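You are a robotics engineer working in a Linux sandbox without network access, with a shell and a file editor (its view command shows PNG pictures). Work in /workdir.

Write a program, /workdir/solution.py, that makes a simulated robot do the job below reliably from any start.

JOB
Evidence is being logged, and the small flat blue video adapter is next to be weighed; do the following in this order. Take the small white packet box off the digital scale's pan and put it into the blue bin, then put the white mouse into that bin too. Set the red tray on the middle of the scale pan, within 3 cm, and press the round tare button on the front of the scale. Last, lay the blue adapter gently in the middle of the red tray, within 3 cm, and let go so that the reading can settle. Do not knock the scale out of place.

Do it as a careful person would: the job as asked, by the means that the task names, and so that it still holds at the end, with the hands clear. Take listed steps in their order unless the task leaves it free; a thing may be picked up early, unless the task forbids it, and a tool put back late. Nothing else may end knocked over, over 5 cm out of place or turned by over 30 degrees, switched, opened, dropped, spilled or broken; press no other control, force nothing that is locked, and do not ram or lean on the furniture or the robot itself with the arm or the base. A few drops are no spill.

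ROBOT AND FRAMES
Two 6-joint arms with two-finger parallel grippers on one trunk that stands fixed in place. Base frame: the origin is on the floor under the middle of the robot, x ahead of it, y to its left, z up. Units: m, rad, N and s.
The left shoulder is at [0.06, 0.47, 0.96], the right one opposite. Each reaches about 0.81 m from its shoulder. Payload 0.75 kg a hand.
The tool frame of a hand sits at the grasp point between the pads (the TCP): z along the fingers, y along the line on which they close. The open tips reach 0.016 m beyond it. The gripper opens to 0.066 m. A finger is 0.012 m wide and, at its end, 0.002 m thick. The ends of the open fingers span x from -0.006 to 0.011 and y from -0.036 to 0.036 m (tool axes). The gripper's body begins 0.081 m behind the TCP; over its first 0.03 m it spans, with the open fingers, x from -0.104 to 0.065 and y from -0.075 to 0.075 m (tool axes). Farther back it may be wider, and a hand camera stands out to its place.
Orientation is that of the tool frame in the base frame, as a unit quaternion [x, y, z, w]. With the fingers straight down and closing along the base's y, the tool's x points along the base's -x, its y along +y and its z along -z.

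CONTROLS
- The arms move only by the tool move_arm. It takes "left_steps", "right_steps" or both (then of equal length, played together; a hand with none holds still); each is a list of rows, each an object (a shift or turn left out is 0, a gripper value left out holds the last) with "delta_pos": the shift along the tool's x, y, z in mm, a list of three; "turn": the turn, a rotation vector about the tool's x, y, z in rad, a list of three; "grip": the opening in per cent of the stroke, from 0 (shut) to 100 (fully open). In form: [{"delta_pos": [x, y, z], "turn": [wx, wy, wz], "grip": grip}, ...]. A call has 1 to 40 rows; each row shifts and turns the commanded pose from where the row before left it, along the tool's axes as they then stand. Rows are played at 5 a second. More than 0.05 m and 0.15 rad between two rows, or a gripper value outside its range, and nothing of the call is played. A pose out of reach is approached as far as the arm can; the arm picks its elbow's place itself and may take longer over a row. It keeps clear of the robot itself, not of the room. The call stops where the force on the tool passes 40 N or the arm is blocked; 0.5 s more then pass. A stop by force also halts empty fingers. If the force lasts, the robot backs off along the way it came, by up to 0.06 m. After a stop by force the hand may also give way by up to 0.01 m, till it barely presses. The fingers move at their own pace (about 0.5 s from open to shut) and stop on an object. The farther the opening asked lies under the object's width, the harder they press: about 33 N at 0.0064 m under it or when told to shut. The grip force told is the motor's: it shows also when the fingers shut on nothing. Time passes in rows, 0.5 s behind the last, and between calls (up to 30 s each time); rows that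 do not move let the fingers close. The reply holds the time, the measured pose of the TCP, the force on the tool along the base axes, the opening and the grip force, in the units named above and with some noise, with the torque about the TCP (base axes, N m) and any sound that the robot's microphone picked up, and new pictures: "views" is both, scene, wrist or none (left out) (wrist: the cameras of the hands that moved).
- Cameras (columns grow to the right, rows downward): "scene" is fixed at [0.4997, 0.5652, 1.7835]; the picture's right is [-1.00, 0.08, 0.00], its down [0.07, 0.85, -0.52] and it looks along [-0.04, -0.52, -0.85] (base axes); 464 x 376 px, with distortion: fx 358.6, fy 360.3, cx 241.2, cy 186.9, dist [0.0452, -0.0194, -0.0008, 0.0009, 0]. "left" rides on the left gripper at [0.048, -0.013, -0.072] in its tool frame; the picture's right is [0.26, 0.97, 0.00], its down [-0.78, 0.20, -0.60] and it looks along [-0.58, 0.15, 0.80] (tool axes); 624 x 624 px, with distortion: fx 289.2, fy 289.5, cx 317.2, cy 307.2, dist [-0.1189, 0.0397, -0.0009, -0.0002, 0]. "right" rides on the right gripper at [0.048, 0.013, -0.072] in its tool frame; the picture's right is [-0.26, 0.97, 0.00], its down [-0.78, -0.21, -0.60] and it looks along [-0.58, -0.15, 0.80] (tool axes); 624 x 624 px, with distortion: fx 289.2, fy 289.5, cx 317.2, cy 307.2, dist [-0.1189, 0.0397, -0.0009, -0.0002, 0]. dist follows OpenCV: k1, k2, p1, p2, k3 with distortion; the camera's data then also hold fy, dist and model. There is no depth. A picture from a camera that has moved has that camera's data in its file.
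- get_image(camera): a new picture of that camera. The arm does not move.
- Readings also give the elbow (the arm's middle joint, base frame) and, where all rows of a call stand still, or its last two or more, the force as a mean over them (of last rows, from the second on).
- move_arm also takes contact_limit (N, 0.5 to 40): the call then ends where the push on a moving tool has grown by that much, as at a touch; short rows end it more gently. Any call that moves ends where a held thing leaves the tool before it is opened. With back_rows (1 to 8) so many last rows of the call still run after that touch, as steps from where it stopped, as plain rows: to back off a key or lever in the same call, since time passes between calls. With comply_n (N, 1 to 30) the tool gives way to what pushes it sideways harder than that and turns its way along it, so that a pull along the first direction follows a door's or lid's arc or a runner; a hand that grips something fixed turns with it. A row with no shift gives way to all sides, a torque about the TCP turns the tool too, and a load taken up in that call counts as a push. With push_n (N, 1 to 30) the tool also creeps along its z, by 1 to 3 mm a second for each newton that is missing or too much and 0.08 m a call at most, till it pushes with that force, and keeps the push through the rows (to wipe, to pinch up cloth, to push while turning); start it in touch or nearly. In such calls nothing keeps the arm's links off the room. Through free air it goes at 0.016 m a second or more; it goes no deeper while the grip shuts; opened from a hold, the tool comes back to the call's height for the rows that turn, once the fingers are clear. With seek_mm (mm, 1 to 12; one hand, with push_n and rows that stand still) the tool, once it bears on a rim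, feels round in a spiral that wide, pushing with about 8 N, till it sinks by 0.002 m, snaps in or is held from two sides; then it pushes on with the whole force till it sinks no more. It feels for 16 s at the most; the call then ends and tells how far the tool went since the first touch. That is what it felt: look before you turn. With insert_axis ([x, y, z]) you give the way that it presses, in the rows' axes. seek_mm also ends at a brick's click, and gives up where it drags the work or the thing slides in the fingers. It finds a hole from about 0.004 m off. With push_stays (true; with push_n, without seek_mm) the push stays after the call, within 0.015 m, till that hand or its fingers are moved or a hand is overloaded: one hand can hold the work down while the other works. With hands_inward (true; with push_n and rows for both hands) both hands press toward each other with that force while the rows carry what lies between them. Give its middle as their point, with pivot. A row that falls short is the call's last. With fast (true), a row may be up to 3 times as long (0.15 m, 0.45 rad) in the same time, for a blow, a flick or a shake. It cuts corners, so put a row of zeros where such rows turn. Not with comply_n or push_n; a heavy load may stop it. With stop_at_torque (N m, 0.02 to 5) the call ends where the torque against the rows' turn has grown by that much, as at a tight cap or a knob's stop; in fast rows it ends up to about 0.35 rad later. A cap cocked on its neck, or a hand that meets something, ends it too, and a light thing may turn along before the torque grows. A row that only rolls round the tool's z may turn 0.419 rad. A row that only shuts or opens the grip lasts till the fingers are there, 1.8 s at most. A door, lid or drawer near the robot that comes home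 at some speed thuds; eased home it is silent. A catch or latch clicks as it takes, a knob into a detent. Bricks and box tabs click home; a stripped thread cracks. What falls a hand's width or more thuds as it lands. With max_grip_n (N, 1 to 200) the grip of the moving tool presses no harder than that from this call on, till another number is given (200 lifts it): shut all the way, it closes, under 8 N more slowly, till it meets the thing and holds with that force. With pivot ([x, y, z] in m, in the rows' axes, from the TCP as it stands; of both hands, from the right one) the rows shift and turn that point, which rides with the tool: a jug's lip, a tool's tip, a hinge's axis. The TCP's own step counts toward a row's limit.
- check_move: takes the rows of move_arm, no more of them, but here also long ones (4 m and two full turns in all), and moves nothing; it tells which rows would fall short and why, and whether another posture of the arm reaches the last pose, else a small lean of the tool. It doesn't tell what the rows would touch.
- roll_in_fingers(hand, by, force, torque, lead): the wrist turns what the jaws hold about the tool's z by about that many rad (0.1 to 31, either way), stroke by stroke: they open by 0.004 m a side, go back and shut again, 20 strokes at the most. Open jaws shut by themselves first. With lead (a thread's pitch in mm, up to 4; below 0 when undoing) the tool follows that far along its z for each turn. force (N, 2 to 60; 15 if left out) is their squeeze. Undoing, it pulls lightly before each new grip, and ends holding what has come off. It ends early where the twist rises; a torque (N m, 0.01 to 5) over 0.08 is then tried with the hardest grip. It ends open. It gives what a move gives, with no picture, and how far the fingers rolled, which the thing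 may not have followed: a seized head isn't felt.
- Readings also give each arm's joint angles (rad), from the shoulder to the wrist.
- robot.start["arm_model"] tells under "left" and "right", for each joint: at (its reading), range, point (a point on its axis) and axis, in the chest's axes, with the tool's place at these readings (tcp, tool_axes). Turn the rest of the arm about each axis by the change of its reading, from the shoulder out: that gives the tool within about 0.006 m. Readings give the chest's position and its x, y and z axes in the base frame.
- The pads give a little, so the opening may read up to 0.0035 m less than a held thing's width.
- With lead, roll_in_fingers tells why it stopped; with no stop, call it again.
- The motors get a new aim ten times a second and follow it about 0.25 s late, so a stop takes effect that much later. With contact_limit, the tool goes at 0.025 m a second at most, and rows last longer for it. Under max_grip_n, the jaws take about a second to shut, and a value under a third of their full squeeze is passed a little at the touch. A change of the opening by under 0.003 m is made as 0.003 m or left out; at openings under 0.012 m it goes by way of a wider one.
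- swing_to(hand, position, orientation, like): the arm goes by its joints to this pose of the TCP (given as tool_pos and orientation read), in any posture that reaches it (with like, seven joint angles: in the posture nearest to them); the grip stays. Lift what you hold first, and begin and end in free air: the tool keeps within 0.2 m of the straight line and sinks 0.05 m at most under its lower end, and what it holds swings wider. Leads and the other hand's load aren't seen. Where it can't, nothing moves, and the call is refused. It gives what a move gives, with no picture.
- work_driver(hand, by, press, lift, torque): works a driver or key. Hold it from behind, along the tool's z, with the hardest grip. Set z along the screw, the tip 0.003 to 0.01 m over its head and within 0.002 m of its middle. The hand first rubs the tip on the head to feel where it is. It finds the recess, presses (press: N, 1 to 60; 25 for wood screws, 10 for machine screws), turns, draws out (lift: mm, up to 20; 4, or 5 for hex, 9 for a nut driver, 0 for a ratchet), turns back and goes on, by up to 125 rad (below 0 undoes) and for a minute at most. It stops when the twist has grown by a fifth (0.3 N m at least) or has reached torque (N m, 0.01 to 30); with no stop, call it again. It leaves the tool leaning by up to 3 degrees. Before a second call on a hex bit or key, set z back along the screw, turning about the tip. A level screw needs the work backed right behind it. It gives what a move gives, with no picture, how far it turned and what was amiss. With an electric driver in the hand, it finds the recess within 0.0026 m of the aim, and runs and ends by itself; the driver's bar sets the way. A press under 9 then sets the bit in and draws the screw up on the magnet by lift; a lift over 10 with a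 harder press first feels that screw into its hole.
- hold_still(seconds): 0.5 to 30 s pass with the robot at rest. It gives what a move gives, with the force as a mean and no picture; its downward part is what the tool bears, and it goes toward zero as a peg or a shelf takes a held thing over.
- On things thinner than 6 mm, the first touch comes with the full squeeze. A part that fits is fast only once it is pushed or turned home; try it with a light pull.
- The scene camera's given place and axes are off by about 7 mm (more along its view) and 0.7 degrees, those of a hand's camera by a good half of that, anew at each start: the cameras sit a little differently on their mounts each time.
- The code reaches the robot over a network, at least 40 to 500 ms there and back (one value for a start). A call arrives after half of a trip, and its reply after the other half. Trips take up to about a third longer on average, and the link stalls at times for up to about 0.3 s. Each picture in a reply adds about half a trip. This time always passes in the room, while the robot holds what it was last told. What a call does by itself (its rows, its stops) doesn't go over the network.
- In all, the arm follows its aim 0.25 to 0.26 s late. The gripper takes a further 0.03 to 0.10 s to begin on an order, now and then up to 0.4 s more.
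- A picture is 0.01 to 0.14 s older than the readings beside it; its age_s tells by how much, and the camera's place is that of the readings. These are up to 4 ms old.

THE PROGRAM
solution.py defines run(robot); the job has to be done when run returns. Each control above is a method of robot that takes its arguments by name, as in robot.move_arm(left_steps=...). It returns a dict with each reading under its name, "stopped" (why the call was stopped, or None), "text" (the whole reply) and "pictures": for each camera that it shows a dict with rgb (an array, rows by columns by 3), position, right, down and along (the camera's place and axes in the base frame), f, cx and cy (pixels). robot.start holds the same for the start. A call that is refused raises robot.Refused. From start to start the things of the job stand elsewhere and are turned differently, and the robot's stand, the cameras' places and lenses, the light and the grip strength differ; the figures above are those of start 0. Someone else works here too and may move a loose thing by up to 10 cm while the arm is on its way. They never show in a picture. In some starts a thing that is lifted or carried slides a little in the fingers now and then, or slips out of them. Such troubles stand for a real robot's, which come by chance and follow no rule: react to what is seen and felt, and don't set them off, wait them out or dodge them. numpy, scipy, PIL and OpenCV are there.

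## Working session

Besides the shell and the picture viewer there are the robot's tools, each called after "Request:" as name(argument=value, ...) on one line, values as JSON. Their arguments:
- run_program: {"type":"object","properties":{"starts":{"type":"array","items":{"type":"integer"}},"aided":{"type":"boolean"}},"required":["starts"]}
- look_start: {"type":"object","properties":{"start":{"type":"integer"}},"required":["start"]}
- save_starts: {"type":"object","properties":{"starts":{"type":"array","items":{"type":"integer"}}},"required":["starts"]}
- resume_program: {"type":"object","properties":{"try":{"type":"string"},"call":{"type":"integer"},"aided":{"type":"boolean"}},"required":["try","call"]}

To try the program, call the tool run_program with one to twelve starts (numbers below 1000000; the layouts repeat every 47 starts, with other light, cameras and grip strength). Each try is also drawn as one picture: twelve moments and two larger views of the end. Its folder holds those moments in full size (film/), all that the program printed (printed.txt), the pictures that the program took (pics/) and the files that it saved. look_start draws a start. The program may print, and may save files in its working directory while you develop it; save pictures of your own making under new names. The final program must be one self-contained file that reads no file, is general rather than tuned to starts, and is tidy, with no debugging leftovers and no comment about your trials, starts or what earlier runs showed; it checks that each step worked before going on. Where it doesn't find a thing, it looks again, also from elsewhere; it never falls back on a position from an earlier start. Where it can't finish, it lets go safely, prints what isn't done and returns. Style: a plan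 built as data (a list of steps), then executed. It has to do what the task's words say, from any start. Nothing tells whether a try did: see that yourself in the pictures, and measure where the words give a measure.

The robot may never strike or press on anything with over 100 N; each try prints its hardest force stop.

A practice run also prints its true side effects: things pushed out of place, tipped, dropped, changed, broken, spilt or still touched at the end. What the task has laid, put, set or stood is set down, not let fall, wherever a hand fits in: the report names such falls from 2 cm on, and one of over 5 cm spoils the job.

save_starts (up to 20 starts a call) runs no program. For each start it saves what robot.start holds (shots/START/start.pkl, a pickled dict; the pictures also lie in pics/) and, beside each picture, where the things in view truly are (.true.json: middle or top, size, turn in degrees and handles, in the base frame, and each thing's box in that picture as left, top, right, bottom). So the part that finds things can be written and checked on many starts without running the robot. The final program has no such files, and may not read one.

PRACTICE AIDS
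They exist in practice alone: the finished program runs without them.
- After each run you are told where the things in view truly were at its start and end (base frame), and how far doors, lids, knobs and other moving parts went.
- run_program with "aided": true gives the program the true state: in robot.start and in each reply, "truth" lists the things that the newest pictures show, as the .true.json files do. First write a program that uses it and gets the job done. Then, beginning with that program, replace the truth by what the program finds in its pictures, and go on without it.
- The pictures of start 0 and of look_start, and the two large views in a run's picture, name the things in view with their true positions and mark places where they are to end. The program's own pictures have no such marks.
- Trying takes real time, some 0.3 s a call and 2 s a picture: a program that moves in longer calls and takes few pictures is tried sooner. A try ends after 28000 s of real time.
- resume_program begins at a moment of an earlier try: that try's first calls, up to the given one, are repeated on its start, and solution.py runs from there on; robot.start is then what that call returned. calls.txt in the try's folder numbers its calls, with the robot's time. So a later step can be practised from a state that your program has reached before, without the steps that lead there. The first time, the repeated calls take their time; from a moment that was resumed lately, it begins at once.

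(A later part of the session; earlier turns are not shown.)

```bash
cd /workdir/dev/src; cat d_pictures.py e_estimate.py
```

```text
# ---------------------------------------------------------------- pictures
# Poses and points are in the camera's frame here.

class Picture:
    """A picture with its lens, and the colour channels in which the things stand out."""

    def __init__(self, camera, data):
        self.camera = camera
        self.rgb = data["rgb"]
        self.size = np.array(self.rgb.shape[1::-1])
        self.focal = np.array([data["f"], data.get("fy", data["f"])])
        self.centre = np.array([data["cx"], data["cy"]])
        self.lens = np.array(data.get("dist", np.zeros(5)))
        axes = Rotation.from_matrix(np.column_stack([data["right"], data["down"], data["along"]]))
        self.pose = frame(data["position"], axes.as_matrix())
        image = cv2.GaussianBlur(self.rgb.astype(np.float32), (0, 0), 0.9)
        red, green, blue = cv2.split(image)
        total = red + green + blue + 30
        self.channels = {
            None: np.sqrt(image / 255),
            "red": np.clip(np.minimum(red + blue - 2 * green, red - blue) / total / 0.3, 0, 1.3),
            "blue": np.clip(np.minimum(blue - red, 1.6 * (blue - green)) / total / 0.25, 0, 1.3),
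            "white": 1.5 * np.log(image.min(2) + 20),
            "dark": -np.log(image.max(2) + 20),
        }
        self.edge_maps = {}

    def project(self, points):
        """Pixels of points; those out of view come to lie far outside the picture."""
        depth = np.maximum(points[..., 2], 1e-6)
        x, y = np.clip(points[..., 0] / depth, -3, 3), np.clip(points[..., 1] / depth, -3, 3)
        k1, k2, p1, p2 = self.lens[:4]
        square = np.minimum(x * x + y * y, 3)
        radial = 1 + square * (k1 + k2 * square)
        bent = np.stack([x * radial + 2 * p1 * x * y + p2 * (square + 2 * x * x),
                         y * radial + 2 * p2 * x * y + p1 * (square + 2 * y * y)], -1)
        return bent * self.focal + self.centre

    def inside(self, pixels, margin=4):
        return ((pixels > margin) & (pixels < self.size - 1 - margin)).all(-1)

    def sample(self, colour, pixels):
        """A channel's values at a table of pixels."""
        return cv2.remap(self.channels[colour], pixels.astype(np.float32), None, cv2.INTER_LINEAR,
                         borderMode=cv2.BORDER_REPLICATE)

    def edge_map(self, colour, shrink):
        """For 16 directions, how near each pixel of the shrunk picture lies to an edge that faces that way."""
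        if (colour, shrink) not in self.edge_maps:
            image = cv2.resize(self.channels[colour], None, fx=1 / shrink, fy=1 / shrink, interpolation=cv2.INTER_AREA)
            dx, dy = (np.atleast_3d(cv2.Sobel(image, -1, *order)) / 8 for order in ((1, 0), (0, 1)))
            maps = []
            for cos, sin in ring(1, 16)[:, :2].astype(np.float32):
                across, along = dx * cos + dy * sin, length(dy * cos - dx * sin)
                fall = np.maximum((-across[..., 0] if colour else length(across)) - 1.5 * along, 0)
                strength = cv2.dilate(fall / (fall + (0.05 if colour else 0.012)), np.ones((3, 3)))
                maps.append(np.pad(cv2.GaussianBlur(strength, (0, 0), 1.0), 1))
            self.edge_maps[colour, shrink] = np.array(maps)
        return self.edge_maps[colour, shrink]


class Edges:
    """The edges of one body that a camera should see, and the edges that the picture has near them."""

    def __init__(self, picture, shape, pose, others=(), balls=np.zeros((0, 4))):
        self.picture, self.shape = picture, shape
        points, across, outline, coloured = shape.edges(pose)
        keep = picture.inside(picture.project(points))
        for other, place in others:
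            keep[keep] = ~other.hits(place, points[keep], shrink=-0.002 if other is FINGER else 0.0005).any(0)
        depth = unit(points) @ balls[:, :3].T
        keep &= ~((length(balls[:, :3]) ** 2 - depth ** 2 < balls[:, 3] ** 2) & (depth > 0)
                  & (depth < length(points)[:, None])).any(1)
        self.seen_share = (outline & keep).sum() / max(1, outline.sum())
        self.points, across, self.outline, self.coloured = points[keep], across[keep], outline[keep], coloured[keep]
        self.local = apply(inv(pose), self.points)
        self.pixels = picture.project(self.points)
        along = picture.project(self.points + 1e-4 * np.cross(unit(self.points), across)) - self.pixels
        self.normals = unit(along[:, ::-1] * (1, -1))
        self.normals *= np.sign(self.advance(self.points + 1e-4 * across))[:, None]
        slopes = np.stack([self.advance(self.points + step) for step in 1e-6 * np.eye(3)], 1) / 1e-6
        self.by_twist = np.c_[slopes, np.cross(self.points - pose[:3, 3], slopes)]

    def advance(self, points):
        """How far across its edge each point has moved in the picture."""
        return ((self.picture.project(points) - self.pixels) * self.normals).sum(-1)

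    def rough_match(self, poses, shrink):
        """For each of many poses near its own, how well a shrunk picture bears out the body's edges."""
        every = 1 + len(self.local) // 90
        pixels = self.picture.project(apply(poses, self.local[::every]))
        normals, coloured = self.normals[::every], self.coloured[::every]
        direction = np.floor(np.arctan2(normals[:, 1], normals[:, 0]) * 8 / np.pi).astype(int) % 16
        strength = np.zeros(pixels.shape[:2])
        for colour, chosen in ((self.shape.colour, coloured), (None, ~coloured)):
            maps = self.picture.edge_map(colour, shrink)
            index = np.clip((pixels[:, chosen] + 0.5) / shrink + 1, 0, np.array(maps.shape[:0:-1]) - 1).astype(int)
            strength[:, chosen] = maps[direction[chosen], index[..., 1], index[..., 0]]
        weights = np.where(self.outline[::every], 1.0, 0.4)
        return strength @ weights / weights.sum()

    def search(self, radius):
        """Note the picture's edges within so many pixels across each expected one."""
        steps = np.arange(-radius - 1.5, radius + 1.6, 0.5)
        self.offsets = steps[2:-2]
        lines = self.pixels[:, None] + steps[:, None] * self.normals[:, None]
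        profile = self.picture.sample(None, lines)
        change = length(profile[:, 2:] - profile[:, :-2]) / 0.02
        if self.shape.colour:
            profile = self.picture.sample(self.shape.colour, lines)
            change = np.where(self.coloured[:, None], (profile[:, :-2] - profile[:, 2:]) / 0.06, 0.7 * change)
        inner = np.maximum(change[:, 1:-1], 0)
        self.strength = ((inner >= change[:, 2:]) & (inner > change[:, :-2])) * inner ** 2 / (inner ** 2 + 1)

    def pull(self, pose, width):
        """For each point of the body at this pose: its way to the edges near it, and their strength."""
        apart = self.offsets - self.advance(apply(pose, self.local))[:, None]
        weights = self.strength * np.exp(-0.5 * (apart / width) ** 2)
        total = weights.sum(1)
        return (weights * apart).sum(1) / (total + 1e-9), total


# ---------------------------------------------------------------- where everything is

def spreads(shifts, turns):
    return np.r_[np.broadcast_to(shifts, 3), np.broadcast_to(turns, 3) * DEGREE]


# The unknowns, six numbers each, and how far off they may be at first. Each arm has offsets in its
# joints, a camera that sits off its place, and a sway that changes as its posture does.
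SWAY = spreads(0.003, 0.5)
UNKNOWNS = {
    "scene": spreads(0.007, 0.7),
    **{(side, "joints"): np.array([1.3, 1.3, 1.3, 2.5, 2.5, 2.5]) * DEGREE for side in SHOULDERS},
    **{(side, "mount"): spreads((0.0025, 0.0025, 0.004), 0.4) for side in SHOULDERS},
    **{(side, "sway"): SWAY for side in SHOULDERS},
    **{name: spreads(0.01, 1) for name in SHAPES},
}
SLOTS = {key: slice(6 * index, 6 * index + 6) for index, key in enumerate(UNKNOWNS)}


class Estimate:
    """The poses of the things, hands and cameras, with their errors as one Gaussian."""

    def __init__(self):
        self.spread = np.diag(np.concatenate(list(UNKNOWNS.values())) ** 2)
        self.errors = np.zeros(len(self.spread))
        self.anchors, self.holders = {}, {}
        self.joints, self.openings, self.mounts = {}, {}, {}

    def drift(self, key, kept, noise):
        """Keep so much of an unknown's value, and add noise to it."""
        slot, factors = SLOTS[key], np.ones(len(self.errors))
        factors[slot] = kept
        self.errors = self.errors * factors
        self.spread = self.spread * np.outer(factors, factors)
        self.spread[slot, slot] += np.diag(noise ** 2)

    def read_arm(self, side, tool):
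        joints = joints_of(side, tool)
        kept = np.exp(-length(joints - self.joints.get(side, joints)) / 1.5)
        self.drift((side, "sway"), kept, SWAY * np.sqrt(1 - kept ** 2))
        self.joints[side] = joints

    def put(self, name, pose, spread, holder=None):
        """Start afresh with a thing at this pose; the spread of a held thing is in the tool's axes."""
        self.anchors[name] = inv(self.tool(holder)) @ pose if holder else pose
        self.holders[name] = holder
        self.drift(name, 0.0, spread)

    def lose(self, name):
        self.anchors.pop(name, None)
        self.holders.pop(name, None)

    def held_by(self, side):
        return next((name for name, holder in self.holders.items() if holder == side), None)

    def error(self, key, errors=None):
        return (self.errors if errors is None else errors)[..., SLOTS[key]]

    def tool(self, side, errors=None):
        joints = self.joints[side] + self.error((side, "joints"), errors)
        return nudge(tool_of(side, joints), self.error((side, "sway"), errors))

    def joints_for(self, side, tool):
        """What the joints read when the tool truly has this pose."""
        return joints_of(side, nudge(tool, -self.error((side, "sway")))) - self.error((side, "joints"))

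    def pose(self, name, errors=None):
        pose = nudge(self.anchors[name], self.error(name, errors))
        return self.tool(self.holders[name], errors) @ pose if self.holders[name] else pose

    def camera(self, picture, errors=None):
        side = picture.camera
        if side == "scene":
            return nudge(picture.pose, self.error("scene", errors))
        return self.tool(side, errors) @ nudge(self.mounts[side], self.error((side, "mount"), errors))

    def surfaces(self, name):
        """The surfaces besides the desk on which the thing could be, as (owner, pose, half size)."""
        return [(owner, self.pose(owner) @ frame(height * UP), half) for owner, (height, half) in SURFACES.items()
                if owner in self.anchors and not self.holders[owner]
                and list(SHAPES).index(owner) < list(SHAPES).index(name)]

    def ground(self, name, points):
        """The height at which the thing would rest over each point."""
        heights = np.full(len(points), DESK_TOP)
        for _, pose, half in self.surfaces(name):
            over = (np.abs(apply(inv(pose), points)[:, :2]) < half).all(1)
            heights[over] = np.maximum(heights[over], pose[2, 3])
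        return heights


class View:
    """One picture set against an estimate, which it improves."""

    def __init__(self, picture, estimate):
        self.picture, self.estimate = picture, copy.deepcopy(estimate)
        self.support, self.seen_share = {}, {}
        balls = np.vstack([arm_balls(side, estimate.tool(side), estimate.openings[side])
                           for side in SHOULDERS if side != picture.camera])
        self.balls = np.c_[apply(inv(estimate.camera(picture)), balls[:, :3]), balls[:, 3]]

    def bodies(self, errors=None):
        """Each known thing, and the fingers before the camera, as (shape, pose in the camera's frame)."""
        estimate, side = self.estimate, self.picture.camera
        to_camera = inv(estimate.camera(self.picture, errors))
        bodies = {name: (SHAPES[name], to_camera @ estimate.pose(name, errors)) for name in estimate.anchors}
        if side != "scene":
            tool = to_camera @ estimate.tool(side, errors)
            bodies.update({index: (FINGER, tool @ place)
                           for index, place in enumerate(finger_places(estimate.openings[side]))})
        return bodies

    def edges(self, names, errors=None):
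        bodies = self.bodies(errors)
        edges = {name: Edges(self.picture, *bodies[name], [bodies[key] for key in bodies if key != name], self.balls)
                 for name in names}
        self.seen_share.update({name: edges[name].seen_share for name in names})
        return {name: edges[name] for name in names if edges[name].outline.sum() >= 8}

    def guesses(self, names):
        """The likeliest few of many random values of the errors, as starting points for a fit."""
        estimate, edges = self.estimate, self.edges(names)
        draws = RANDOM.normal(size=(4000, len(estimate.errors))) * RANDOM.uniform(0.3, 1.5, (4000, 1))
        errors = estimate.errors + draws @ np.linalg.cholesky(estimate.spread).T
        bodies = self.bodies(errors)
        scores = sum(len(edges[name].local) ** 0.5 * edges[name].rough_match(bodies[name][1], 3) for name in edges)
        return list(errors[np.argsort(-scores)[:3]]) if edges else []

    def fit(self, names, errors=None):
        """Draw the estimate onto the picture's edges, from coarse to fine, and note each body's support."""
        estimate = self.estimate
        errors = estimate.errors if errors is None else errors
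        information = prior = inv(estimate.spread)
        edges = {}
        for stage in ((7, 6, 5, 4, 3), (3, 2.5, 2, 1.5), (1.5, 1.2, 1, 1)):
            edges = self.edges(names, errors)
            varied = self.bodies(errors + np.vstack([0 * errors, 1e-6 * np.eye(len(errors))]))
            slopes, scales = {}, {}
            for name in edges:
                poses = varied[name][1]
                slopes[name] = edges[name].by_twist @ gap(poses[0], poses[1:]).T / 1e-6
                doubt = np.sqrt(((slopes[name] @ estimate.spread) * slopes[name]).sum(1).mean())
                size = length(edges[name].pixels.std(0))
                scales[name] = np.clip(min(doubt, size / 4) / 7, 0.25, 1.5)
                edges[name].search(int(3 * max(1.0, stage[0] * scales[name])) + 1)
            for width in stage:
                bodies, information, pull = self.bodies(errors), prior, prior @ (estimate.errors - errors)
                for name in edges:
                    own_width = max(1.0, width * scales[name])
                    way, total = edges[name].pull(bodies[name][1], own_width)
                    weights = total / (total + 0.15) / (3 * own_width) ** 2
                    information = information + slopes[name].T @ (slopes[name] * weights[:, None])
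                    pull = pull + slopes[name].T @ (weights * way)
                errors = errors + 1.4 * np.linalg.solve(information, pull)
        bodies = self.bodies(errors)
        for name, found in edges.items():
            total = found.pull(bodies[name][1], 1.5)[1]
            self.support[name] = np.minimum(total[found.outline] / 0.4, 1).mean()
        self.merit = sum(self.support[name] * found.outline.sum() for name, found in edges.items())
        self.strain = (errors - estimate.errors) @ prior @ (errors - estimate.errors)
        estimate.errors, estimate.spread = errors, inv(information)
        self.found_edges = edges
        return self
```

```bash
cd /workdir/dev/src; cat f_search.py g_planning.py
```

```text
# ---------------------------------------------------------------- finding things

WORK_AREA = (np.array([0.2, -0.75]), np.array([0.85, 0.75]))
SUPPORTED = 0.62


def likely_spots(view, name, rest, around, radius):
    """Spots on the desk or a surface over which the thing's middle may be, with the picture's cell of each."""
    picture, estimate, shape = view.picture, view.estimate, SHAPES[name]
    camera = estimate.camera(picture)
    distance = length(camera[:3, 3] - (around if radius < 1 else (0.5, camera[1, 3] / 2, DESK_TOP)))
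    size = length(shape.high[:2] - shape.low[:2]) / 2 * picture.focal[0] / distance
    shrink = int(np.clip(size / 14, 1, 4))
    grid = block(*(np.arange(-0.1 * side, 1.1 * side, 2 * shrink) for side in picture.size), [1])
    rays = np.c_[(grid[:, :2] - picture.centre) / picture.focal, grid[:, 2]] @ camera[:3, :3].T
    half_height = np.ptp(shape.corners @ rest[2]) / 2
    spots, cells = [], []
    for level, height in enumerate([DESK_TOP] + [pose[2, 3] for _, pose, _ in estimate.surfaces(name)]):
        span = (height + half_height - camera[2, 3]) / np.minimum(rays[:, 2], -1e-6)
        points = camera[:3, 3] + rays * span[:, None] - half_height * UP
        keep = (span > 0) & ((points[:, :2] > WORK_AREA[0]) & (points[:, :2] < WORK_AREA[1])).all(1)
        keep &= (length((points - around)[:, :2]) < radius) & (np.abs(estimate.ground(name, points) - height) < 1e-6)
        if shape.colour and keep.any():
            extent = np.sort(shape.high[:2] - shape.low[:2])
            probes = np.vstack([ring(0.28 * extent[0], 6), ring(0.8 * extent[1], 8)]) + half_height * UP
            pixels = picture.project(apply(inv(camera), points[keep][None] + probes[:, None]))
            values = np.hstack([picture.sample(shape.colour, chunk)
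                                for chunk in np.array_split(pixels, 1 + keep.sum() // 30000, axis=1)])
            keep[keep] = np.sort(values[:6], axis=0)[-3] - np.sort(values[6:], axis=0)[2] > 0.35
        spots.append(points[keep])
        cells.append(np.floor(grid[keep, :2] / 70) @ (1, 100) + 10000 * level)
    return np.vstack(spots), np.concatenate(cells), size, shrink


def rough_poses(view, name, around, radius, rests):
    """The few poses of the thing that match the picture best, out of a grid of spots and turns."""
    shape, to_camera = SHAPES[name], inv(view.estimate.camera(view.picture))
    others = [body for key, body in view.bodies().items() if key != name]
    ranked = []
    for rest in rests:
        spots, cells, size, shrink = likely_spots(view, name, rest, around, radius)
        span = TURNS.get(name, np.pi)
        rotations = about(2, np.linspace(-span, span, 4 * int(span * max(size / shrink, 9) / 7 + 1), endpoint=False))
        for cell, rotation in itertools.product(np.unique(cells), rotations @ rest):
            poses = resting(name, rotation, spots[cells == cell])
            edges = Edges(view.picture, shape, to_camera @ resting(name, rotation, spots[cells == cell].mean(0)))
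            if edges.seen_share > 0.3:
                scores = edges.rough_match(to_camera @ poses, shrink)
                ranked.append((scores.max() * edges.seen_share ** 0.3, poses[scores.argmax()]))
    rescored = []
    for score, pose in sorted(ranked, key=lambda entry: -entry[0])[:40]:
        edges = Edges(view.picture, shape, to_camera @ pose, others, view.balls)
        if edges.seen_share > 0.3:
            rescored.append((edges.rough_match(to_camera @ pose[None], shrink)[0] * edges.seen_share ** 0.3, pose))
    chosen = []
    for _, pose in sorted(rescored, key=lambda entry: -entry[0]):
        if not any(near(pose, other, 0.015, 25 * DEGREE) for other in chosen):
            chosen.append(pose)
    return chosen[:6]


def looks_white(view, name):
    """Whether the thing is without hue and lighter than the desk, which a grey one is not."""
    edges = view.found_edges[name]
    pixels = edges.pixels[edges.outline]
    inner, outer = (np.log(view.picture.sample(None, (pixels.mean(0) + (pixels - pixels.mean(0)) * factor)[None])[0] ** 2
                           + 0.01) for factor in (0.55, 1.5))
    (red, green, blue), around = np.percentile(inner, 70, axis=0), np.median(outer[:, 1])
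    if view.estimate.pose(name)[2, 3] > DESK_TOP + 0.004:
        return red - blue > -0.8
    return -0.13 < red - blue < 0.3 and 0.15 < green - around < 0.9


def search(view, name, around, radius, rests):
    """The thing's pose where the picture shows it clearly, and how well it is borne out."""
    best, best_score = None, 0.0
    for pose in rough_poses(view, name, around, radius, rests):
        trial = View(view.picture, view.estimate)
        trial.estimate.put(name, pose, spreads((0.012, 0.012, 0.0005), (0.5, 0.5, 10)))
        trial.fit([name])
        support, share = trial.support.get(name, 0.0), trial.seen_share[name]
        if support < SUPPORTED or share < 0.35 or (SHAPES[name].colour == "white" and not looks_white(trial, name)):
            continue
        score = support * share ** 0.2
        if score > best_score:
            best, best_score = trial.estimate.pose(name), score
    return best, best_score


# ---------------------------------------------------------------- choosing grasps and places

@dataclass(frozen=True)
class Handling:
    """How a thing may be held and set down."""
    pinches: tuple  # each: the point between the pads, the axis they close on, the play along the thing
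    width: float
    tip_depths: tuple  # how far under the thing's top the fingertips may go
    force: float
    lean: float  # the tilt at setting down that begins to matter


HANDLING = {
    "box": Handling((((0, 0, 0.055), 1, 0.02),), 0.05, (0.03, 0.05), 14, 5 * DEGREE),
    "mouse": Handling((((0, -0.003, 0.01), 0, 0.003),), 0.061, (0.034, 0.0345), 25, 10 * DEGREE),
    "tray": Handling(tuple(((0, side * 0.038, 0.015), 1, 0.055) for side in (-1, 1))
                     + tuple(((side * 0.078, 0, 0.015), 0, 0.012) for side in (-1, 1)),
                     0.004, (0.0155, 0.016), 25, 3 * DEGREE),
    "adapter": Handling((((0, 0, 0.008), 0, 0.004),), 0.04, (0.013, 0.0135), 15, 4 * DEGREE),
}
HOVER, LOWERING = 0.065, 0.1


def approach_opening(name):
    return min(FULL_OPENING, HANDLING[name].width + 0.028)


def release_opening(name):
    return min(FULL_OPENING, HANDLING[name].width + 0.012)


def excess(values, limit, scale):
    return (np.maximum(values - limit, 0) / scale) ** 2


def thing_balls(name):
    points = SHAPES[name].points
    return np.c_[points, 0 * points[:, 0]][::1 + len(points) // 60]


def crowding(places, balls, obstacles, margin, floor=0.0):
    """The cost of balls that ride on the places and come near the obstacles; the floor itself may be touched."""
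    points = apply(places, balls[:, :3])
    points[..., 2] = np.maximum(points[..., 2], np.asarray(floor)[..., None] + balls[:, 3] + margin)
    room = points[..., 2] - DESK_TOP
    for name, pose in obstacles.items():
        room = np.minimum(room, SHAPES[name].distance(pose, points, margin + balls[:, 3].max()))
    room = (room - balls[:, 3]).min(-1)
    return excess(-room, -margin, margin / 2) + excess(-room, -0.003, 0.001)


def awkwardness(side, tool):
    """The cost of a posture near the end of the arm's reach or of a joint's range."""
    joints, reach = joints_of(side, tool), overreach(side, tool)
    return (excess(reach, -0.012, 0.012) + excess(reach, 0, 0.001) + excess(-reach, 0.33, 0.02)
            + excess(np.abs(joints[..., 3]), 1.2, 0.3) + excess(np.abs(joints[..., 4] - 1.25), 0.8, 0.05)
            + excess(np.abs(joints[..., 5]), 2.75, 0.04) + (joints[..., 5] / 4) ** 2)


def backed_off(side, tool, way, distance):
    return within_reach(side, shift(tool, way * distance))


@dataclass
class Transfer:
    """One hand taking a thing to a surface. Its free choices are numbers from -1 to 1."""
    side: str
    name: str
    owner: str
    centred: bool
    hold: np.ndarray = None  # the thing's pose in the tool frame, once it is held
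    CHOICES = 13

    def take(self, choices, poses):
        """The grasp, the way back from it and its cost."""
        pinch, flip, tilt, slide, depth, back = choices.T[:6]
        handling, pose = HANDLING[self.name], poses[self.name]
        index = np.minimum((pinch + 1) / 2 * len(handling.pinches), len(handling.pinches) - 1).astype(int)
        point, axis, play = (np.array(column)[index] for column in zip(*handling.pinches))
        closing = (pose[..., :3, :3] @ np.eye(3)[axis][..., None])[..., 0]
        heading = np.arctan2(closing[:, 1], closing[:, 0]) + np.where(flip > 0, 0.5, -0.5) * np.pi
        tilt = (20 + 50 * tilt) * DEGREE
        rotation = pointing(heading, tilt)
        heights = apply(pose, SHAPES[self.name].corners)[..., 2]
        spot = apply(pose, point[:, None])[:, 0] + (slide * play)[:, None] * about(2, heading)[..., 0]
        spot -= 0.008 * rotation[..., 2]
        spot[:, 2] = (heights.max(-1) - np.interp(depth, (-1, 1), handling.tip_depths)
                      + 0.005 * np.abs(np.sin(tilt)) + TIP * np.cos(tilt))
        tool = frame(spot, rotation)
        way = unit(UP * (1 - back[:, None]) - rotation[..., 2] * (1 + back[:, None]))
        cost = (tilt / 0.7) ** 2 + slide ** 2 + 0.2 * (1 - depth) + 0.2 * (1 - back) + 2.0 * (index > 1)
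        cost += excess(np.abs(closing[:, 2]), 0.3, 0.01)
        cost += self.passage(tool, way, (0, 0.03, HOVER), approach_opening(self.name), poses, heights.min(-1))
        return tool, way, cost

    def passage(self, tool, way, distances, opening, poses, floor, hold=None):
        """The cost of the hand, and of what it holds, on the last stretch to a pose."""
        balls = hand_balls(opening)
        fingers, body = balls[:-len(BODY_BALLS)], balls[-len(BODY_BALLS):]
        others = {name: pose for name, pose in poses.items() if name != self.name}
        cost = awkwardness(self.side, tool) + excess(overreach(self.side, shift(tool, way * 0.04)), 0.002, 0.002)
        worst = 0
        for distance in distances:
            place = backed_off(self.side, tool, way, distance)
            here = crowding(place, body, poses, 0.016) + crowding(place, fingers, others, 0.009, floor)
            if hold is not None:
                here += crowding(place @ hold, thing_balls(self.name), others, 0.012, floor)
            worst = np.maximum(worst, here)
        return cost + worst

    def put(self, choices, poses, hold):
        """The thing's pose at letting go, the way back from there and the cost; poses gets its pose at rest."""
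        x, y, yaw, pitch, roll, drop, back = choices.T[6:]
        handling, shape = HANDLING[self.name], SHAPES[self.name]
        height, half = SURFACES[self.owner]
        surface = poses[self.owner] @ frame(height * UP)
        offset = np.c_[x, y] * (0.016 if self.centred else half)
        spot = apply(surface, np.c_[offset, 0 * x][:, None])[:, 0]
        level = about(2, yaw * 1.1 * np.pi) @ rest_of(poses[self.name])
        lean, drop = 3 * handling.lean * np.c_[pitch, roll, 0 * x], 0.012 * np.maximum(drop, 0)
        pose = resting(self.name, turn(lean) @ level, spot + drop[:, None] * UP)
        poses[self.name] = resting(self.name, level, spot)
        tool = pose @ inv(hold)
        way = unit(UP * (1 - back[:, None]) - tool[:, :3, 2] * (1 + back[:, None]))
        spare = (half - np.abs(apply(inv(surface) @ pose, shape.corners)[..., :2]).max(1)).min(1)
        tips = apply(tool, hand_balls(release_opening(self.name))[:, :3])[..., 2].min(1) - 0.0025 - spot[:, 2]
        cost = (length(lean) / handling.lean) ** 2 + (drop / 0.005) ** 2 + excess(-tips, 0, 0.001) + 0.1 * (1 + back)
        cost += excess(-spare, -0.012, 0.005) + self.centred * (length(offset) / 0.006) ** 2
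        cost += self.passage(tool, way, (0, 0.03, 0.06, LOWERING), release_opening(self.name), poses, spot[:, 2], hold)
        return pose, way, cost


def rest_of(pose):
    """The rotation that rests a thing on the side that is lowest now."""
    upward = pose.reshape(-1, 4, 4)[0, 2, :3]
    axis = np.eye(3)[np.abs(upward).argmax()] * np.sign(upward[np.abs(upward).argmax()])
    return about(0, np.pi) if axis[2] < 0 else turn(np.cross(axis, UP) * np.pi / 2)


def levelled(pose):
    """The rotation that a thing comes to when it is let go on a surface."""
    rest = rest_of(pose)
    yaw = pose[:3, :3] @ rest.T
    return about(2, np.arctan2(yaw[1, 0] - yaw[0, 1], yaw[0, 0] + yaw[1, 1])) @ rest


@dataclass
class Course:
    """What was chosen for a transfer: the grasp, the thing's pose at letting go, and the ways back from both."""
    side: str
    owner: str
    cost: float
    grasp: np.ndarray
    grasp_way: np.ndarray
    target: np.ndarray
    target_way: np.ndarray
    relayed: bool = False


def play_through(transfers, choices, poses):
    """The cost of each row of choices for transfers done one after the other, and the courses of the first."""
    poses, total, first = dict(poses), 0, None
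    for transfer, own in zip(transfers, np.split(choices, len(transfers), axis=1)):
        grasp, grasp_way, cost, hold = np.zeros((len(own), 4, 4)), np.zeros((len(own), 3)), 0, transfer.hold
        if hold is None:
            grasp, grasp_way, cost = transfer.take(own, poses)
            hold = inv(grasp) @ poses[transfer.name]
        if transfer.name != transfers[0].name:
            cost = np.minimum(cost, 30)
        target, target_way, put_cost = transfer.put(own, poses, hold)
        total = total + cost + put_cost
        first = first or (grasp, grasp_way, target, target_way)
    return total, first


def best_course(transfers, poses):
    """The first of the transfers, as a random search over the choices of all of them finds it best."""
    size = Transfer.CHOICES
    choices = RANDOM.uniform(-1, 1, (2000, size * len(transfers)))
    choices *= np.tile([1, 1, 1, 1, 1, 1, 0.6, 0.6, 1, 0.4, 0.4, 0.5, 1], len(transfers))
    costs = play_through(transfers, choices, poses)[0]
    rounds = 16 * len(transfers) + 6
    for count, step in zip(np.geomspace(80, 3, rounds).astype(int), np.geomspace(0.5, 0.04, rounds)):
        order = np.argsort(costs)[:count]
        choices, costs = choices[order], costs[order]
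        shape = (count, 400 // count, choices.shape[1])
        change = RANDOM.normal(size=shape) * step * RANDOM.lognormal(0, 0.8, shape[:2] + (1,))
        tries = np.clip(choices[:, None] + change * (RANDOM.random(shape) < 3.5 / shape[2]), -1, 1)
        tried = play_through(transfers, tries.reshape(-1, shape[2]), poses)[0].reshape(shape[:2])
        better = tried.min(1) < costs
        choices[better], costs[better] = tries[np.arange(count), tried.argmin(1)][better], tried.min(1)[better]
    first = play_through(transfers, choices[[costs.argmin()]], poses)[1]
    return Course(transfers[0].side, transfers[0].owner, costs.min(), *(part[0] for part in first))
```

```bash
cd /workdir/dev/src; cat h_motion.py i_cell.py j_steps.py
```

```text
# ---------------------------------------------------------------- moving the arms

class Setback(Exception):
    """Something did not go as planned; the step looks afresh and tries again."""


FRICTION_LAG = np.array([3, 14, 9, 4, 5, 4]) / 1000  # how far each joint trails its command, in rad
FAST, CAREFUL, SLOW = 0.03, 0.012, 0.004  # m a row


def line(start, end, pace, spin=0):
    """Poses from start to end that turn about the vertical and lean by the least; spin adds whole turns."""
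    x, y, z, w = Rotation.from_matrix(end[:3, :3] @ start[:3, :3].T).as_quat(canonical=True)
    yaw = 2 * np.arctan2(z, w) + 2 * np.pi * spin
    lean = rotvec(end[:3, :3] @ (about(2, yaw) @ start[:3, :3]).T)
    way = end[:3, 3] - start[:3, 3]
    count = int(max(length(way), (abs(yaw) + length(lean)) * 0.25) / pace) + 1
    share = np.linspace(0, 1, count + 1)[1:]
    leans = turn(share[:, None] * (about(2, yaw * (share - 1)) @ lean))
    return frame(start[:3, 3] + share[:, None] * way, leans @ about(2, yaw * share) @ start[:3, :3])


def route(side, start, end, obstacles, name, hold, opening):
    """The lowest path of up, across and down that keeps the hand and its load clear of the obstacles."""
    balls, paths = hand_balls(opening), []
    if name:
        balls = np.vstack([balls, np.c_[apply(hold, thing_balls(name)[:, :3]), thing_balls(name)[:, 3]]])
    pace = FAST * (0.7 if name else 1)
    for height, inward, spin in itertools.product(np.arange(0.88, 1.22, 0.025), (0, 0.08), (0, -1, 1)):
        corners = [start, *(within_reach(side, shift(pose, max(0, height - pose[2, 3]) * UP)) for pose in (start, end)), end]
        if inward:
            corners[1:3] = [shift(pose, (-inward, 0, 0)) for pose in corners[1:3]]
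        legs = [line(a, b, pace, spin * (index == 1)) for index, (a, b) in enumerate(zip(corners, corners[1:]))
                if not near(a, b, 1e-4, 1e-3)]
        path = within_reach(side, np.concatenate([start[None], *legs]))
        joints = joints_of(side, path)
        if np.abs(np.diff(joints, axis=0)).max(initial=0) > 1:
            continue
        cost = crowding(path, balls, obstacles, 0.03) + 20 * excess(np.abs(joints[:, 4] - 1.27), 0.85, 0.05)
        cost += excess(np.abs(joints[:, 5]), 2.95, 0.02)
        paths.append((cost.max() + 0.05 * cost.sum() + 0.03 * len(path), path))
    if not paths:
        raise Setback("no way for the arm")
    return min(paths, key=lambda entry: entry[0])[1]


class Arm:
    """Drives one arm so that its hand truly goes where it is asked to, in spite of its soft joints."""

    def __init__(self, side, cell):
        self.side, self.cell = side, cell
        self.command = self.reading(cell.robot.start)
        self.bias, self.drag = np.zeros(6), np.zeros(6)

    def reading(self, reply):
        rotation = Rotation.from_quat(reply[f"{self.side}_orientation"]).as_matrix()
        return frame(reply[f"{self.side}_tool_pos"], rotation)

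    @property
    def tool(self):
        return self.cell.estimate.tool(self.side)

    @property
    def opening(self):
        return self.cell.estimate.openings[self.side]

    @property
    def load(self):
        return self.cell.estimate.held_by(self.side)

    def send(self, rows, **options):
        reply = self.cell.robot.move_arm(**{f"{self.side}_steps": rows}, **options)
        self.cell.read(reply)
        return reply

    def rows_through(self, path):
        """Rows that lead each joint ahead of the path by as much as it trails."""
        rows, last = [], self.cell.estimate.joints[self.side]
        for joints in self.cell.estimate.joints_for(self.side, path):
            self.drag = np.clip(self.drag + (joints - last) / 0.003, -1, 1)
            command = joints + self.bias + self.drag * FRICTION_LAG
            command[2] = max(command[2], 0.12)
            twist = gap(self.command, tool_of(self.side, command))
            count = int(max(length(twist[:3]) / 0.047, length(twist[3:]) / 0.145)) + 1
            for _ in range(count):
                local = twist.reshape(2, 3) @ self.command[:3, :3] / count
                rows.append({"delta_pos": (1000 * local[0]).tolist(), "turn": local[1].tolist()})
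                self.command = nudge(self.command, twist / count)
            last = joints
        return rows

    def follow(self, path, opening=None, touching=False, **options):
        rows = self.rows_through(path) + [{}]
        if opening is not None:
            rows[0]["grip"] = 100 * opening / FULL_OPENING
        for first in range(0, len(rows), 40):
            reply = self.send(rows[first:first + 40], **options)
            if reply["stopped"]:
                break
        joints = self.cell.estimate.joints[self.side]
        lag = joints_of(self.side, self.command) - joints - self.drag * FRICTION_LAG
        if reply["stopped"] or (np.abs(lag - self.bias).max() > 0.12 and not touching):
            self.command, self.bias, self.drag = self.reading(reply), np.zeros(6), np.zeros(6)
        elif not touching:
            self.bias = lag
        if self.load and self.opening < max(HANDLING[self.load].width - 0.012, 0.0004):
            self.cell.dropped(self.load)
        if reply["stopped"] and not touching:
            raise Setback(f"the {self.side} arm was stopped: {reply['stopped']}")
        return reply

    def go(self, goal, pace=CAREFUL, tolerance=0.002, **options):
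        """Go straight to a pose, and correct what is left of the way."""
        self.follow(within_reach(self.side, line(self.tool, goal, pace), 0.006), **options)
        self.settle(goal, tolerance)

    def settle(self, goal, tolerance):
        for _ in range(3):
            if near(self.tool, goal, tolerance, 10 * tolerance):
                break
            self.follow(goal[None])

    def travel(self, goal, opening=None, tolerance=0.006):
        """Go to a pose over or around whatever is in the way."""
        estimate = self.cell.estimate
        hold = inv(self.tool) @ estimate.pose(self.load) if self.load else None
        self.follow(route(self.side, self.tool, goal, self.cell.standing(), self.load, hold,
                          max(self.opening, opening or 0)), opening)
        self.settle(goal, tolerance)

    def grip(self, opening, **options):
        self.send([{"grip": 100 * opening / FULL_OPENING}, {}, {}], **options)


# ---------------------------------------------------------------- looking

RESTING = spreads((0.012, 0.012, 0.0005), (0.4, 0.4, 10))
IN_HAND = spreads((0.004, 0.001, 0.004), (2, 5, 2))
PARKED = {"left": frame((0.3, 0.48, 1.12), pointing(-15 * DEGREE, 20 * DEGREE)),
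          "right": frame((0.31, -0.38, 1.12), pointing(25 * DEGREE, 20 * DEGREE))}


class Cell:
    """The robot at its desk: its arms, and what its cameras have told so far."""

    def __init__(self, robot):
        self.robot, self.estimate = robot, Estimate()
        self.arms = {side: Arm(side, self) for side in SHOULDERS}
        self.last_places = {}
        self.read(robot.start)
        for side, arm in self.arms.items():
            self.estimate.mounts[side] = inv(arm.command) @ Picture(side, robot.start["pictures"][side]).pose

    def read(self, reply):
        for side, arm in self.arms.items():
            self.estimate.read_arm(side, arm.reading(reply))
            self.estimate.openings[side] = reply[f"{side}_gripper_width"]

    def standing(self):
        """The poses of the known things that no hand holds."""
        return {name: self.estimate.pose(name) for name, holder in self.estimate.holders.items() if not holder}

    def lose(self, name):
        self.last_places[name] = middle(name, self.estimate.pose(name))
        self.estimate.lose(name)

    def dropped(self, name):
        self.lose(name)
        raise Setback(f"the {name} slipped out of the fingers")

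    def look(self, camera, wanted=()):
        """Take a picture, bring the estimate up to date by it, and tell which things it bore out."""
        picture = Picture(camera, self.robot.get_image(camera=camera)["pictures"][camera])
        if camera != "scene":
            self.estimate.read_arm(camera, picture.pose @ inv(self.estimate.mounts[camera]))
        return self.study(picture, wanted)

    def study(self, picture, wanted):
        estimate = self.estimate
        for name, holder in estimate.holders.items():
            if holder:
                estimate.drift(name, 1.0, IN_HAND / 2)
            else:
                play = 0.0003 if name == "scale" else 0.003 if name in wanted else 0.001
                estimate.drift(name, (1, 1, 0, 0, 0, 1), spreads((play, play, 0.0005), (0.3, 0.3, 600 * play)))
        names = list(estimate.anchors)
        if picture.camera != "scene" and not estimate.held_by(picture.camera):
            names += [0, 1]
        view = self.register(picture, names)
        doubted = [name for name in names if view.support.get(name, 1) < SUPPORTED]
        if doubted:
            names = [name for name in names if name not in doubted]
            shares = view.seen_share
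            view = self.register(picture, names)
            view.seen_share = {**shares, **view.seen_share}
        moved = {}
        for name in SHAPES:
            known, in_view = name in estimate.anchors, view.seen_share.get(name, 0) > 0.4
            if estimate.holders.get(name) or not (in_view if known else name in wanted):
                continue
            if name not in doubted and (name not in wanted or (known and name == "scale")):
                continue
            pose, score = self.search_for(view, name)
            held_score = view.support.get(name, 0) * view.seen_share.get(name, 0) ** 0.2
            if pose is not None and (not known or name in doubted or (
                    score > held_score + 0.03 and near(pose, view.estimate.pose(name), 0.04, 4))):
                moved[name] = pose
                view.estimate.put(name, pose, RESTING)
        if moved:
            for name, pose in moved.items():
                estimate.put(name, pose, RESTING)
            names = list(dict.fromkeys(names + list(moved)))
            start = view.estimate.errors
            view = View(picture, estimate).fit(names, start)
        self.estimate = view.estimate
        return {name for name in names if view.support.get(name, 0) >= SUPPORTED and view.seen_share[name] > 0.3}

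    def register(self, picture, names):
        view = View(picture, self.estimate)
        fits = [View(picture, self.estimate).fit(names, start) for start in [None, *view.guesses(names)]]
        return max(fits, key=lambda fit: fit.merit - fit.strain / 4)

    def search_for(self, view, name):
        if name in view.estimate.anchors:
            pose = view.estimate.pose(name)
            return search(view, name, middle(name, pose), 0.13, [rest_of(pose)])
        if name in self.last_places:
            return search(view, name, self.last_places[name], 0.22, RESTS.get(name, [np.eye(3)]))
        if name == "box" and "scale" in view.estimate.anchors:
            return search(view, name, view.estimate.pose("scale")[:3, 3] + PAN_TOP * UP, 0.2, [np.eye(3)])
        return search(view, name, np.zeros(3), 9, [np.eye(3)])

    def use(self, side):
        """The arm, once the other one is out of its way."""
        other = self.arms[other_side(side)]
        if not near(other.tool, PARKED[other.side], 0.04, 0.3):
            other.travel(PARKED[other.side], FULL_OPENING, 0.03)
        return self.arms[side]

    def look_at(self, point, wanted, side=None, distance=0.16, swing=0.0):
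        """Bring a hand's camera to bear on a point."""
        side = side or min(SHOULDERS, key=lambda side: length(point - SHOULDERS[side]))
        way = point - SHOULDERS[side]
        heading = np.arctan2(way[1], way[0]) + swing
        views = [within_reach(side, frame(point - back * pointing(heading, tilt + 0.2)[:, 2], pointing(heading, tilt)))
                 for back in distance + np.arange(0, 0.2, 0.03) for tilt in np.arange(0, 0.8, 0.1)]
        views = np.array(views)
        askew = length(np.cross(unit(point - views[:, :3, 3]), views[:, :3, :3] @ (-0.2, 0, 1)))
        costs = (crowding(views, hand_balls(FULL_OPENING), self.standing(), 0.04) + awkwardness(side, views)
                 + (askew / 0.1) ** 2 + length(views[:, :3, 3] - point) / 0.05 + views[:, 2, 2] * 3
                 + excess(-views[:, 2, 3], -0.99, 0.01))
        self.use(side).travel(views[costs.argmin()], FULL_OPENING, 0.02)
        return self.look(side, wanted)

    def find(self, name):
        """Look for a thing with one camera after another, from more and more places."""
        if name in self.estimate.anchors:
            return
        if name in self.last_places:
            point = np.append(self.last_places[name][:2], DESK_TOP + 0.04)
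            for swing in (0.0, 0.6, -0.6):
                if name in self.look_at(point, [name], distance=0.22, swing=swing):
                    return
            del self.last_places[name]
        for y, x in itertools.product((0.4, -0.2, 0.1, -0.5), (0.42, 0.6)):
            self.look("scene", [name])
            if name in self.estimate.anchors:
                if name in self.look_at(middle(name, self.estimate.pose(name)), [name]):
                    return
                self.estimate.lose(name)
            if name in self.look_at(np.array([x, y, DESK_TOP]), [name], distance=0.28):
                return
        raise Setback(f"the {name} is nowhere to be seen")

    def survey(self):
        """Find the scale from above, then everything else with the hands' cameras."""
        self.study(Picture("scene", self.robot.start["pictures"]["scene"]), ["scale", "box"])
        for side, arm in self.arms.items():
            arm.travel(PARKED[side], FULL_OPENING, 0.03)
        self.look("scene", ["scale", "box"])
        self.look("right", [name for name in ("scale", "bin", "tray", "mouse") if name not in self.estimate.anchors])
        self.look("left", [name for name in ("scale", "adapter") if name not in self.estimate.anchors])
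        for name in SHAPES:
            self.find(name)


# ---------------------------------------------------------------- the steps

@dataclass
class Move:
    """Set a thing on the surface of another: anywhere on it, or on its middle."""
    name: str
    owner: str
    centred: bool = False
    room_for: str = None  # a thing that is to be put beside it next

    def __str__(self):
        return f"put the {self.name} {'on' if self.owner == 'scale' else 'into'} the {self.owner}"

    def holds(self, cell):
        poses = cell.standing()
        if self.name not in poses or self.owner not in poses:
            return False
        height, half = SURFACES[self.owner]
        local = inv(poses[self.owner]) @ poses[self.name]
        offset = middle(self.name, local)[:2]
        lowest = apply(local, SHAPES[self.name].corners)[:, 2].min()
        return abs(lowest - height) < 0.004 and (length(offset) < 0.019 if self.centred else (np.abs(offset) < half).all())

    def transfers(self, side, hold=None):
        transfers = [Transfer(side, self.name, self.owner, self.centred, hold)]
        return transfers + [Transfer(side, self.room_for, self.owner, False)] * bool(self.room_for)

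    def relay(self, side, hold=None):
        """By way of the pan, from which the other hand takes it on."""
        return [Transfer(side, self.name, "scale", False, hold),
                Transfer(other_side(side), self.name, self.owner, self.centred)]

    def choose(self, cell):
        poses = cell.standing()

        def distance(side, name):
            return length((poses[name][:3, 3] - SHOULDERS[side])[:2])

        sides = [side for side in SHOULDERS if distance(side, self.name) < 0.76]
        direct = [best_course(self.transfers(side)[:1], poses) for side in sides if distance(side, self.owner) < 0.85]
        best = min(direct, key=lambda course: course.cost, default=None)
        if best is None or best.cost > 12:
            for side in sides:
                if distance(other_side(side), self.owner) < 0.85:
                    course = best_course(self.relay(side), poses)
                    course.cost, course.relayed = course.cost + 8, True
                    best = course if best is None or course.cost < best.cost else best
        if best is None or best.cost > 400:
            raise Setback(f"no hand gets at the {self.name}")
        return best

    def pick(self, cell, course):
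        """Close in on the thing, aiming anew by each picture, then grip it and lift it."""
        name, arm = self.name, cell.use(course.side)
        planned = cell.estimate.pose(name)

        def aim(distance):
            pose = cell.estimate.pose(name)
            if not near(pose, planned, 0.025, 15 * DEGREE):
                raise Setback(f"the {name} is not where it was")
            moved = gap(planned, pose) * (1, 1, 0, 0, 0, 1)
            grasp = nudge(planned, moved) @ inv(planned) @ course.grasp
            return within_reach(arm.side, shift(grasp, distance * course.grasp_way), 0.006 * (distance < HOVER))

        arm.travel(aim(HOVER), approach_opening(name))
        if name not in cell.look(arm.side, [name]):
            cell.lose(name)
            raise Setback(f"the {name} is not where it was")
        arm.go(aim(HOVER), tolerance=0.004)
        arm.go(aim(0.035), tolerance=0.003)
        cell.look(arm.side)
        arm.go(aim(0.03), tolerance=0.0015)
        arm.go(aim(0.0), SLOW, tolerance=0.0025)
        cell.look(arm.side)
        handling = HANDLING[name]
        arm.grip(0.0, max_grip_n=handling.force)
        if not -0.007 < arm.opening - handling.width < 0.005:
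            arm.grip(approach_opening(name))
            arm.go(aim(HOVER), tolerance=0.01)
            raise Setback(f"the fingers missed the {name}")
        cell.estimate.put(name, cell.estimate.pose(name), IN_HAND, arm.side)
        arm.go(backed_off(arm.side, arm.tool, course.grasp_way, 0.03), SLOW * 2, tolerance=0.01)
        cell.look(arm.side)

    def place(self, cell, course):
        """Carry the thing over its place, lower it till it stands, let go and draw back."""
        name, arm = self.name, cell.arms[course.side]

        def hold():
            return inv(arm.tool) @ cell.estimate.pose(name)

        def replan():
            transfers = (self.relay if course.relayed else self.transfers)(arm.side, hold())
            return best_course(transfers, {**cell.standing(), name: cell.estimate.pose(name)})

        def aim(distance):
            moved = gap(owner, cell.estimate.pose(chosen.owner)) * (1, 1, 0, 0, 0, 1)
            tool = nudge(owner, moved) @ inv(owner) @ chosen.target @ inv(hold())
            return within_reach(arm.side, shift(tool, distance * chosen.target_way), 0.006 * (distance < 0.05))

        chosen, owner = replan(), cell.estimate.pose(course.owner)
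        arm.travel(aim(LOWERING))
        cell.look("scene")
        cell.look(arm.side)
        if not near(owner, cell.estimate.pose(course.owner), 0.015, 8 * DEGREE):
            chosen, owner = replan(), cell.estimate.pose(course.owner)
            arm.travel(aim(LOWERING))
        arm.go(aim(0.06), tolerance=0.005)
        arm.go(aim(0.015), tolerance=0.003)
        cell.look(arm.side)
        arm.go(aim(0.012), tolerance=0.002)
        arm.follow(line(arm.tool, shift(aim(0.0), -0.002 * UP), SLOW / 2), touching=True)
        pose = cell.estimate.pose(name)
        arm.grip(release_opening(name))
        spot = np.append(middle(name, pose)[:2], cell.estimate.pose(course.owner)[2, 3] + SURFACES[course.owner][0])
        cell.estimate.put(name, resting(name, levelled(pose), spot), RESTING / 2)
        start = arm.tool
        arm.go(within_reach(arm.side, shift(start, 0.04 * chosen.target_way), 0.006), SLOW * 2, tolerance=0.02)
        arm.go(backed_off(arm.side, start, chosen.target_way, LOWERING), tolerance=0.02)
        if name not in cell.look(arm.side, [name]):
            cell.lose(name)

    def attempt(self, cell):
        for name in (self.owner, self.name):
            cell.find(name)
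        if not self.holds(cell):
            course = self.choose(cell)
            self.pick(cell, course)
            self.place(cell, course)
            cell.find(self.name)
        return self.holds(cell)


@dataclass
class Tare:
    """Press the tare button with the shut fingertips."""

    def __str__(self):
        return "press the tare button"

    def attempt(self, cell):
        button = cell.estimate.pose("scale") @ BUTTON
        side = min(SHOULDERS, key=lambda side: length(button[:3, 3] - SHOULDERS[side]))
        arm = cell.use(side)

        def aim(distance):
            return cell.estimate.pose("scale") @ BUTTON @ frame((distance + TIP) * UP, DOWN)

        arm.travel(aim(0.06), FULL_OPENING)
        cell.look(side)
        arm.go(aim(0.02), tolerance=0.003)
        cell.look(side)
        arm.grip(0.0, max_grip_n=20)
        arm.go(aim(0.008), SLOW, tolerance=0.0015)
        cell.look(side)
        for depth in (0.0, -0.004, -0.008, -0.012, -0.016):
            arm.follow(line(arm.tool, aim(depth), SLOW / 2), touching=True)
        arm.go(aim(0.06), tolerance=0.02)
        arm.travel(frame(button[:3, 3] + (-0.02, 0.06, 0.2), pointing(0, 0.75)), FULL_OPENING)
        cell.look(side)
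        return True


PLAN = [
    Move("box", "bin", room_for="mouse"),
    Move("mouse", "bin"),
    Move("tray", "scale", centred=True),
    Tare(),
    Move("adapter", "tray", centred=True),
]


def carry_out(step, cell):
    for _ in range(6):
        try:
            if step.attempt(cell):
                return True
        except Setback as setback:
            print(f"{step}: {setback}")
    return False


def run(robot):
    cell = Cell(robot)
    cell.survey()
    for index, step in enumerate(PLAN):
        if not carry_out(step, cell):
            print("not done:", "; ".join(map(str, PLAN[index:])))
            break
    for side in SHOULDERS:
        cell.use(side)
```

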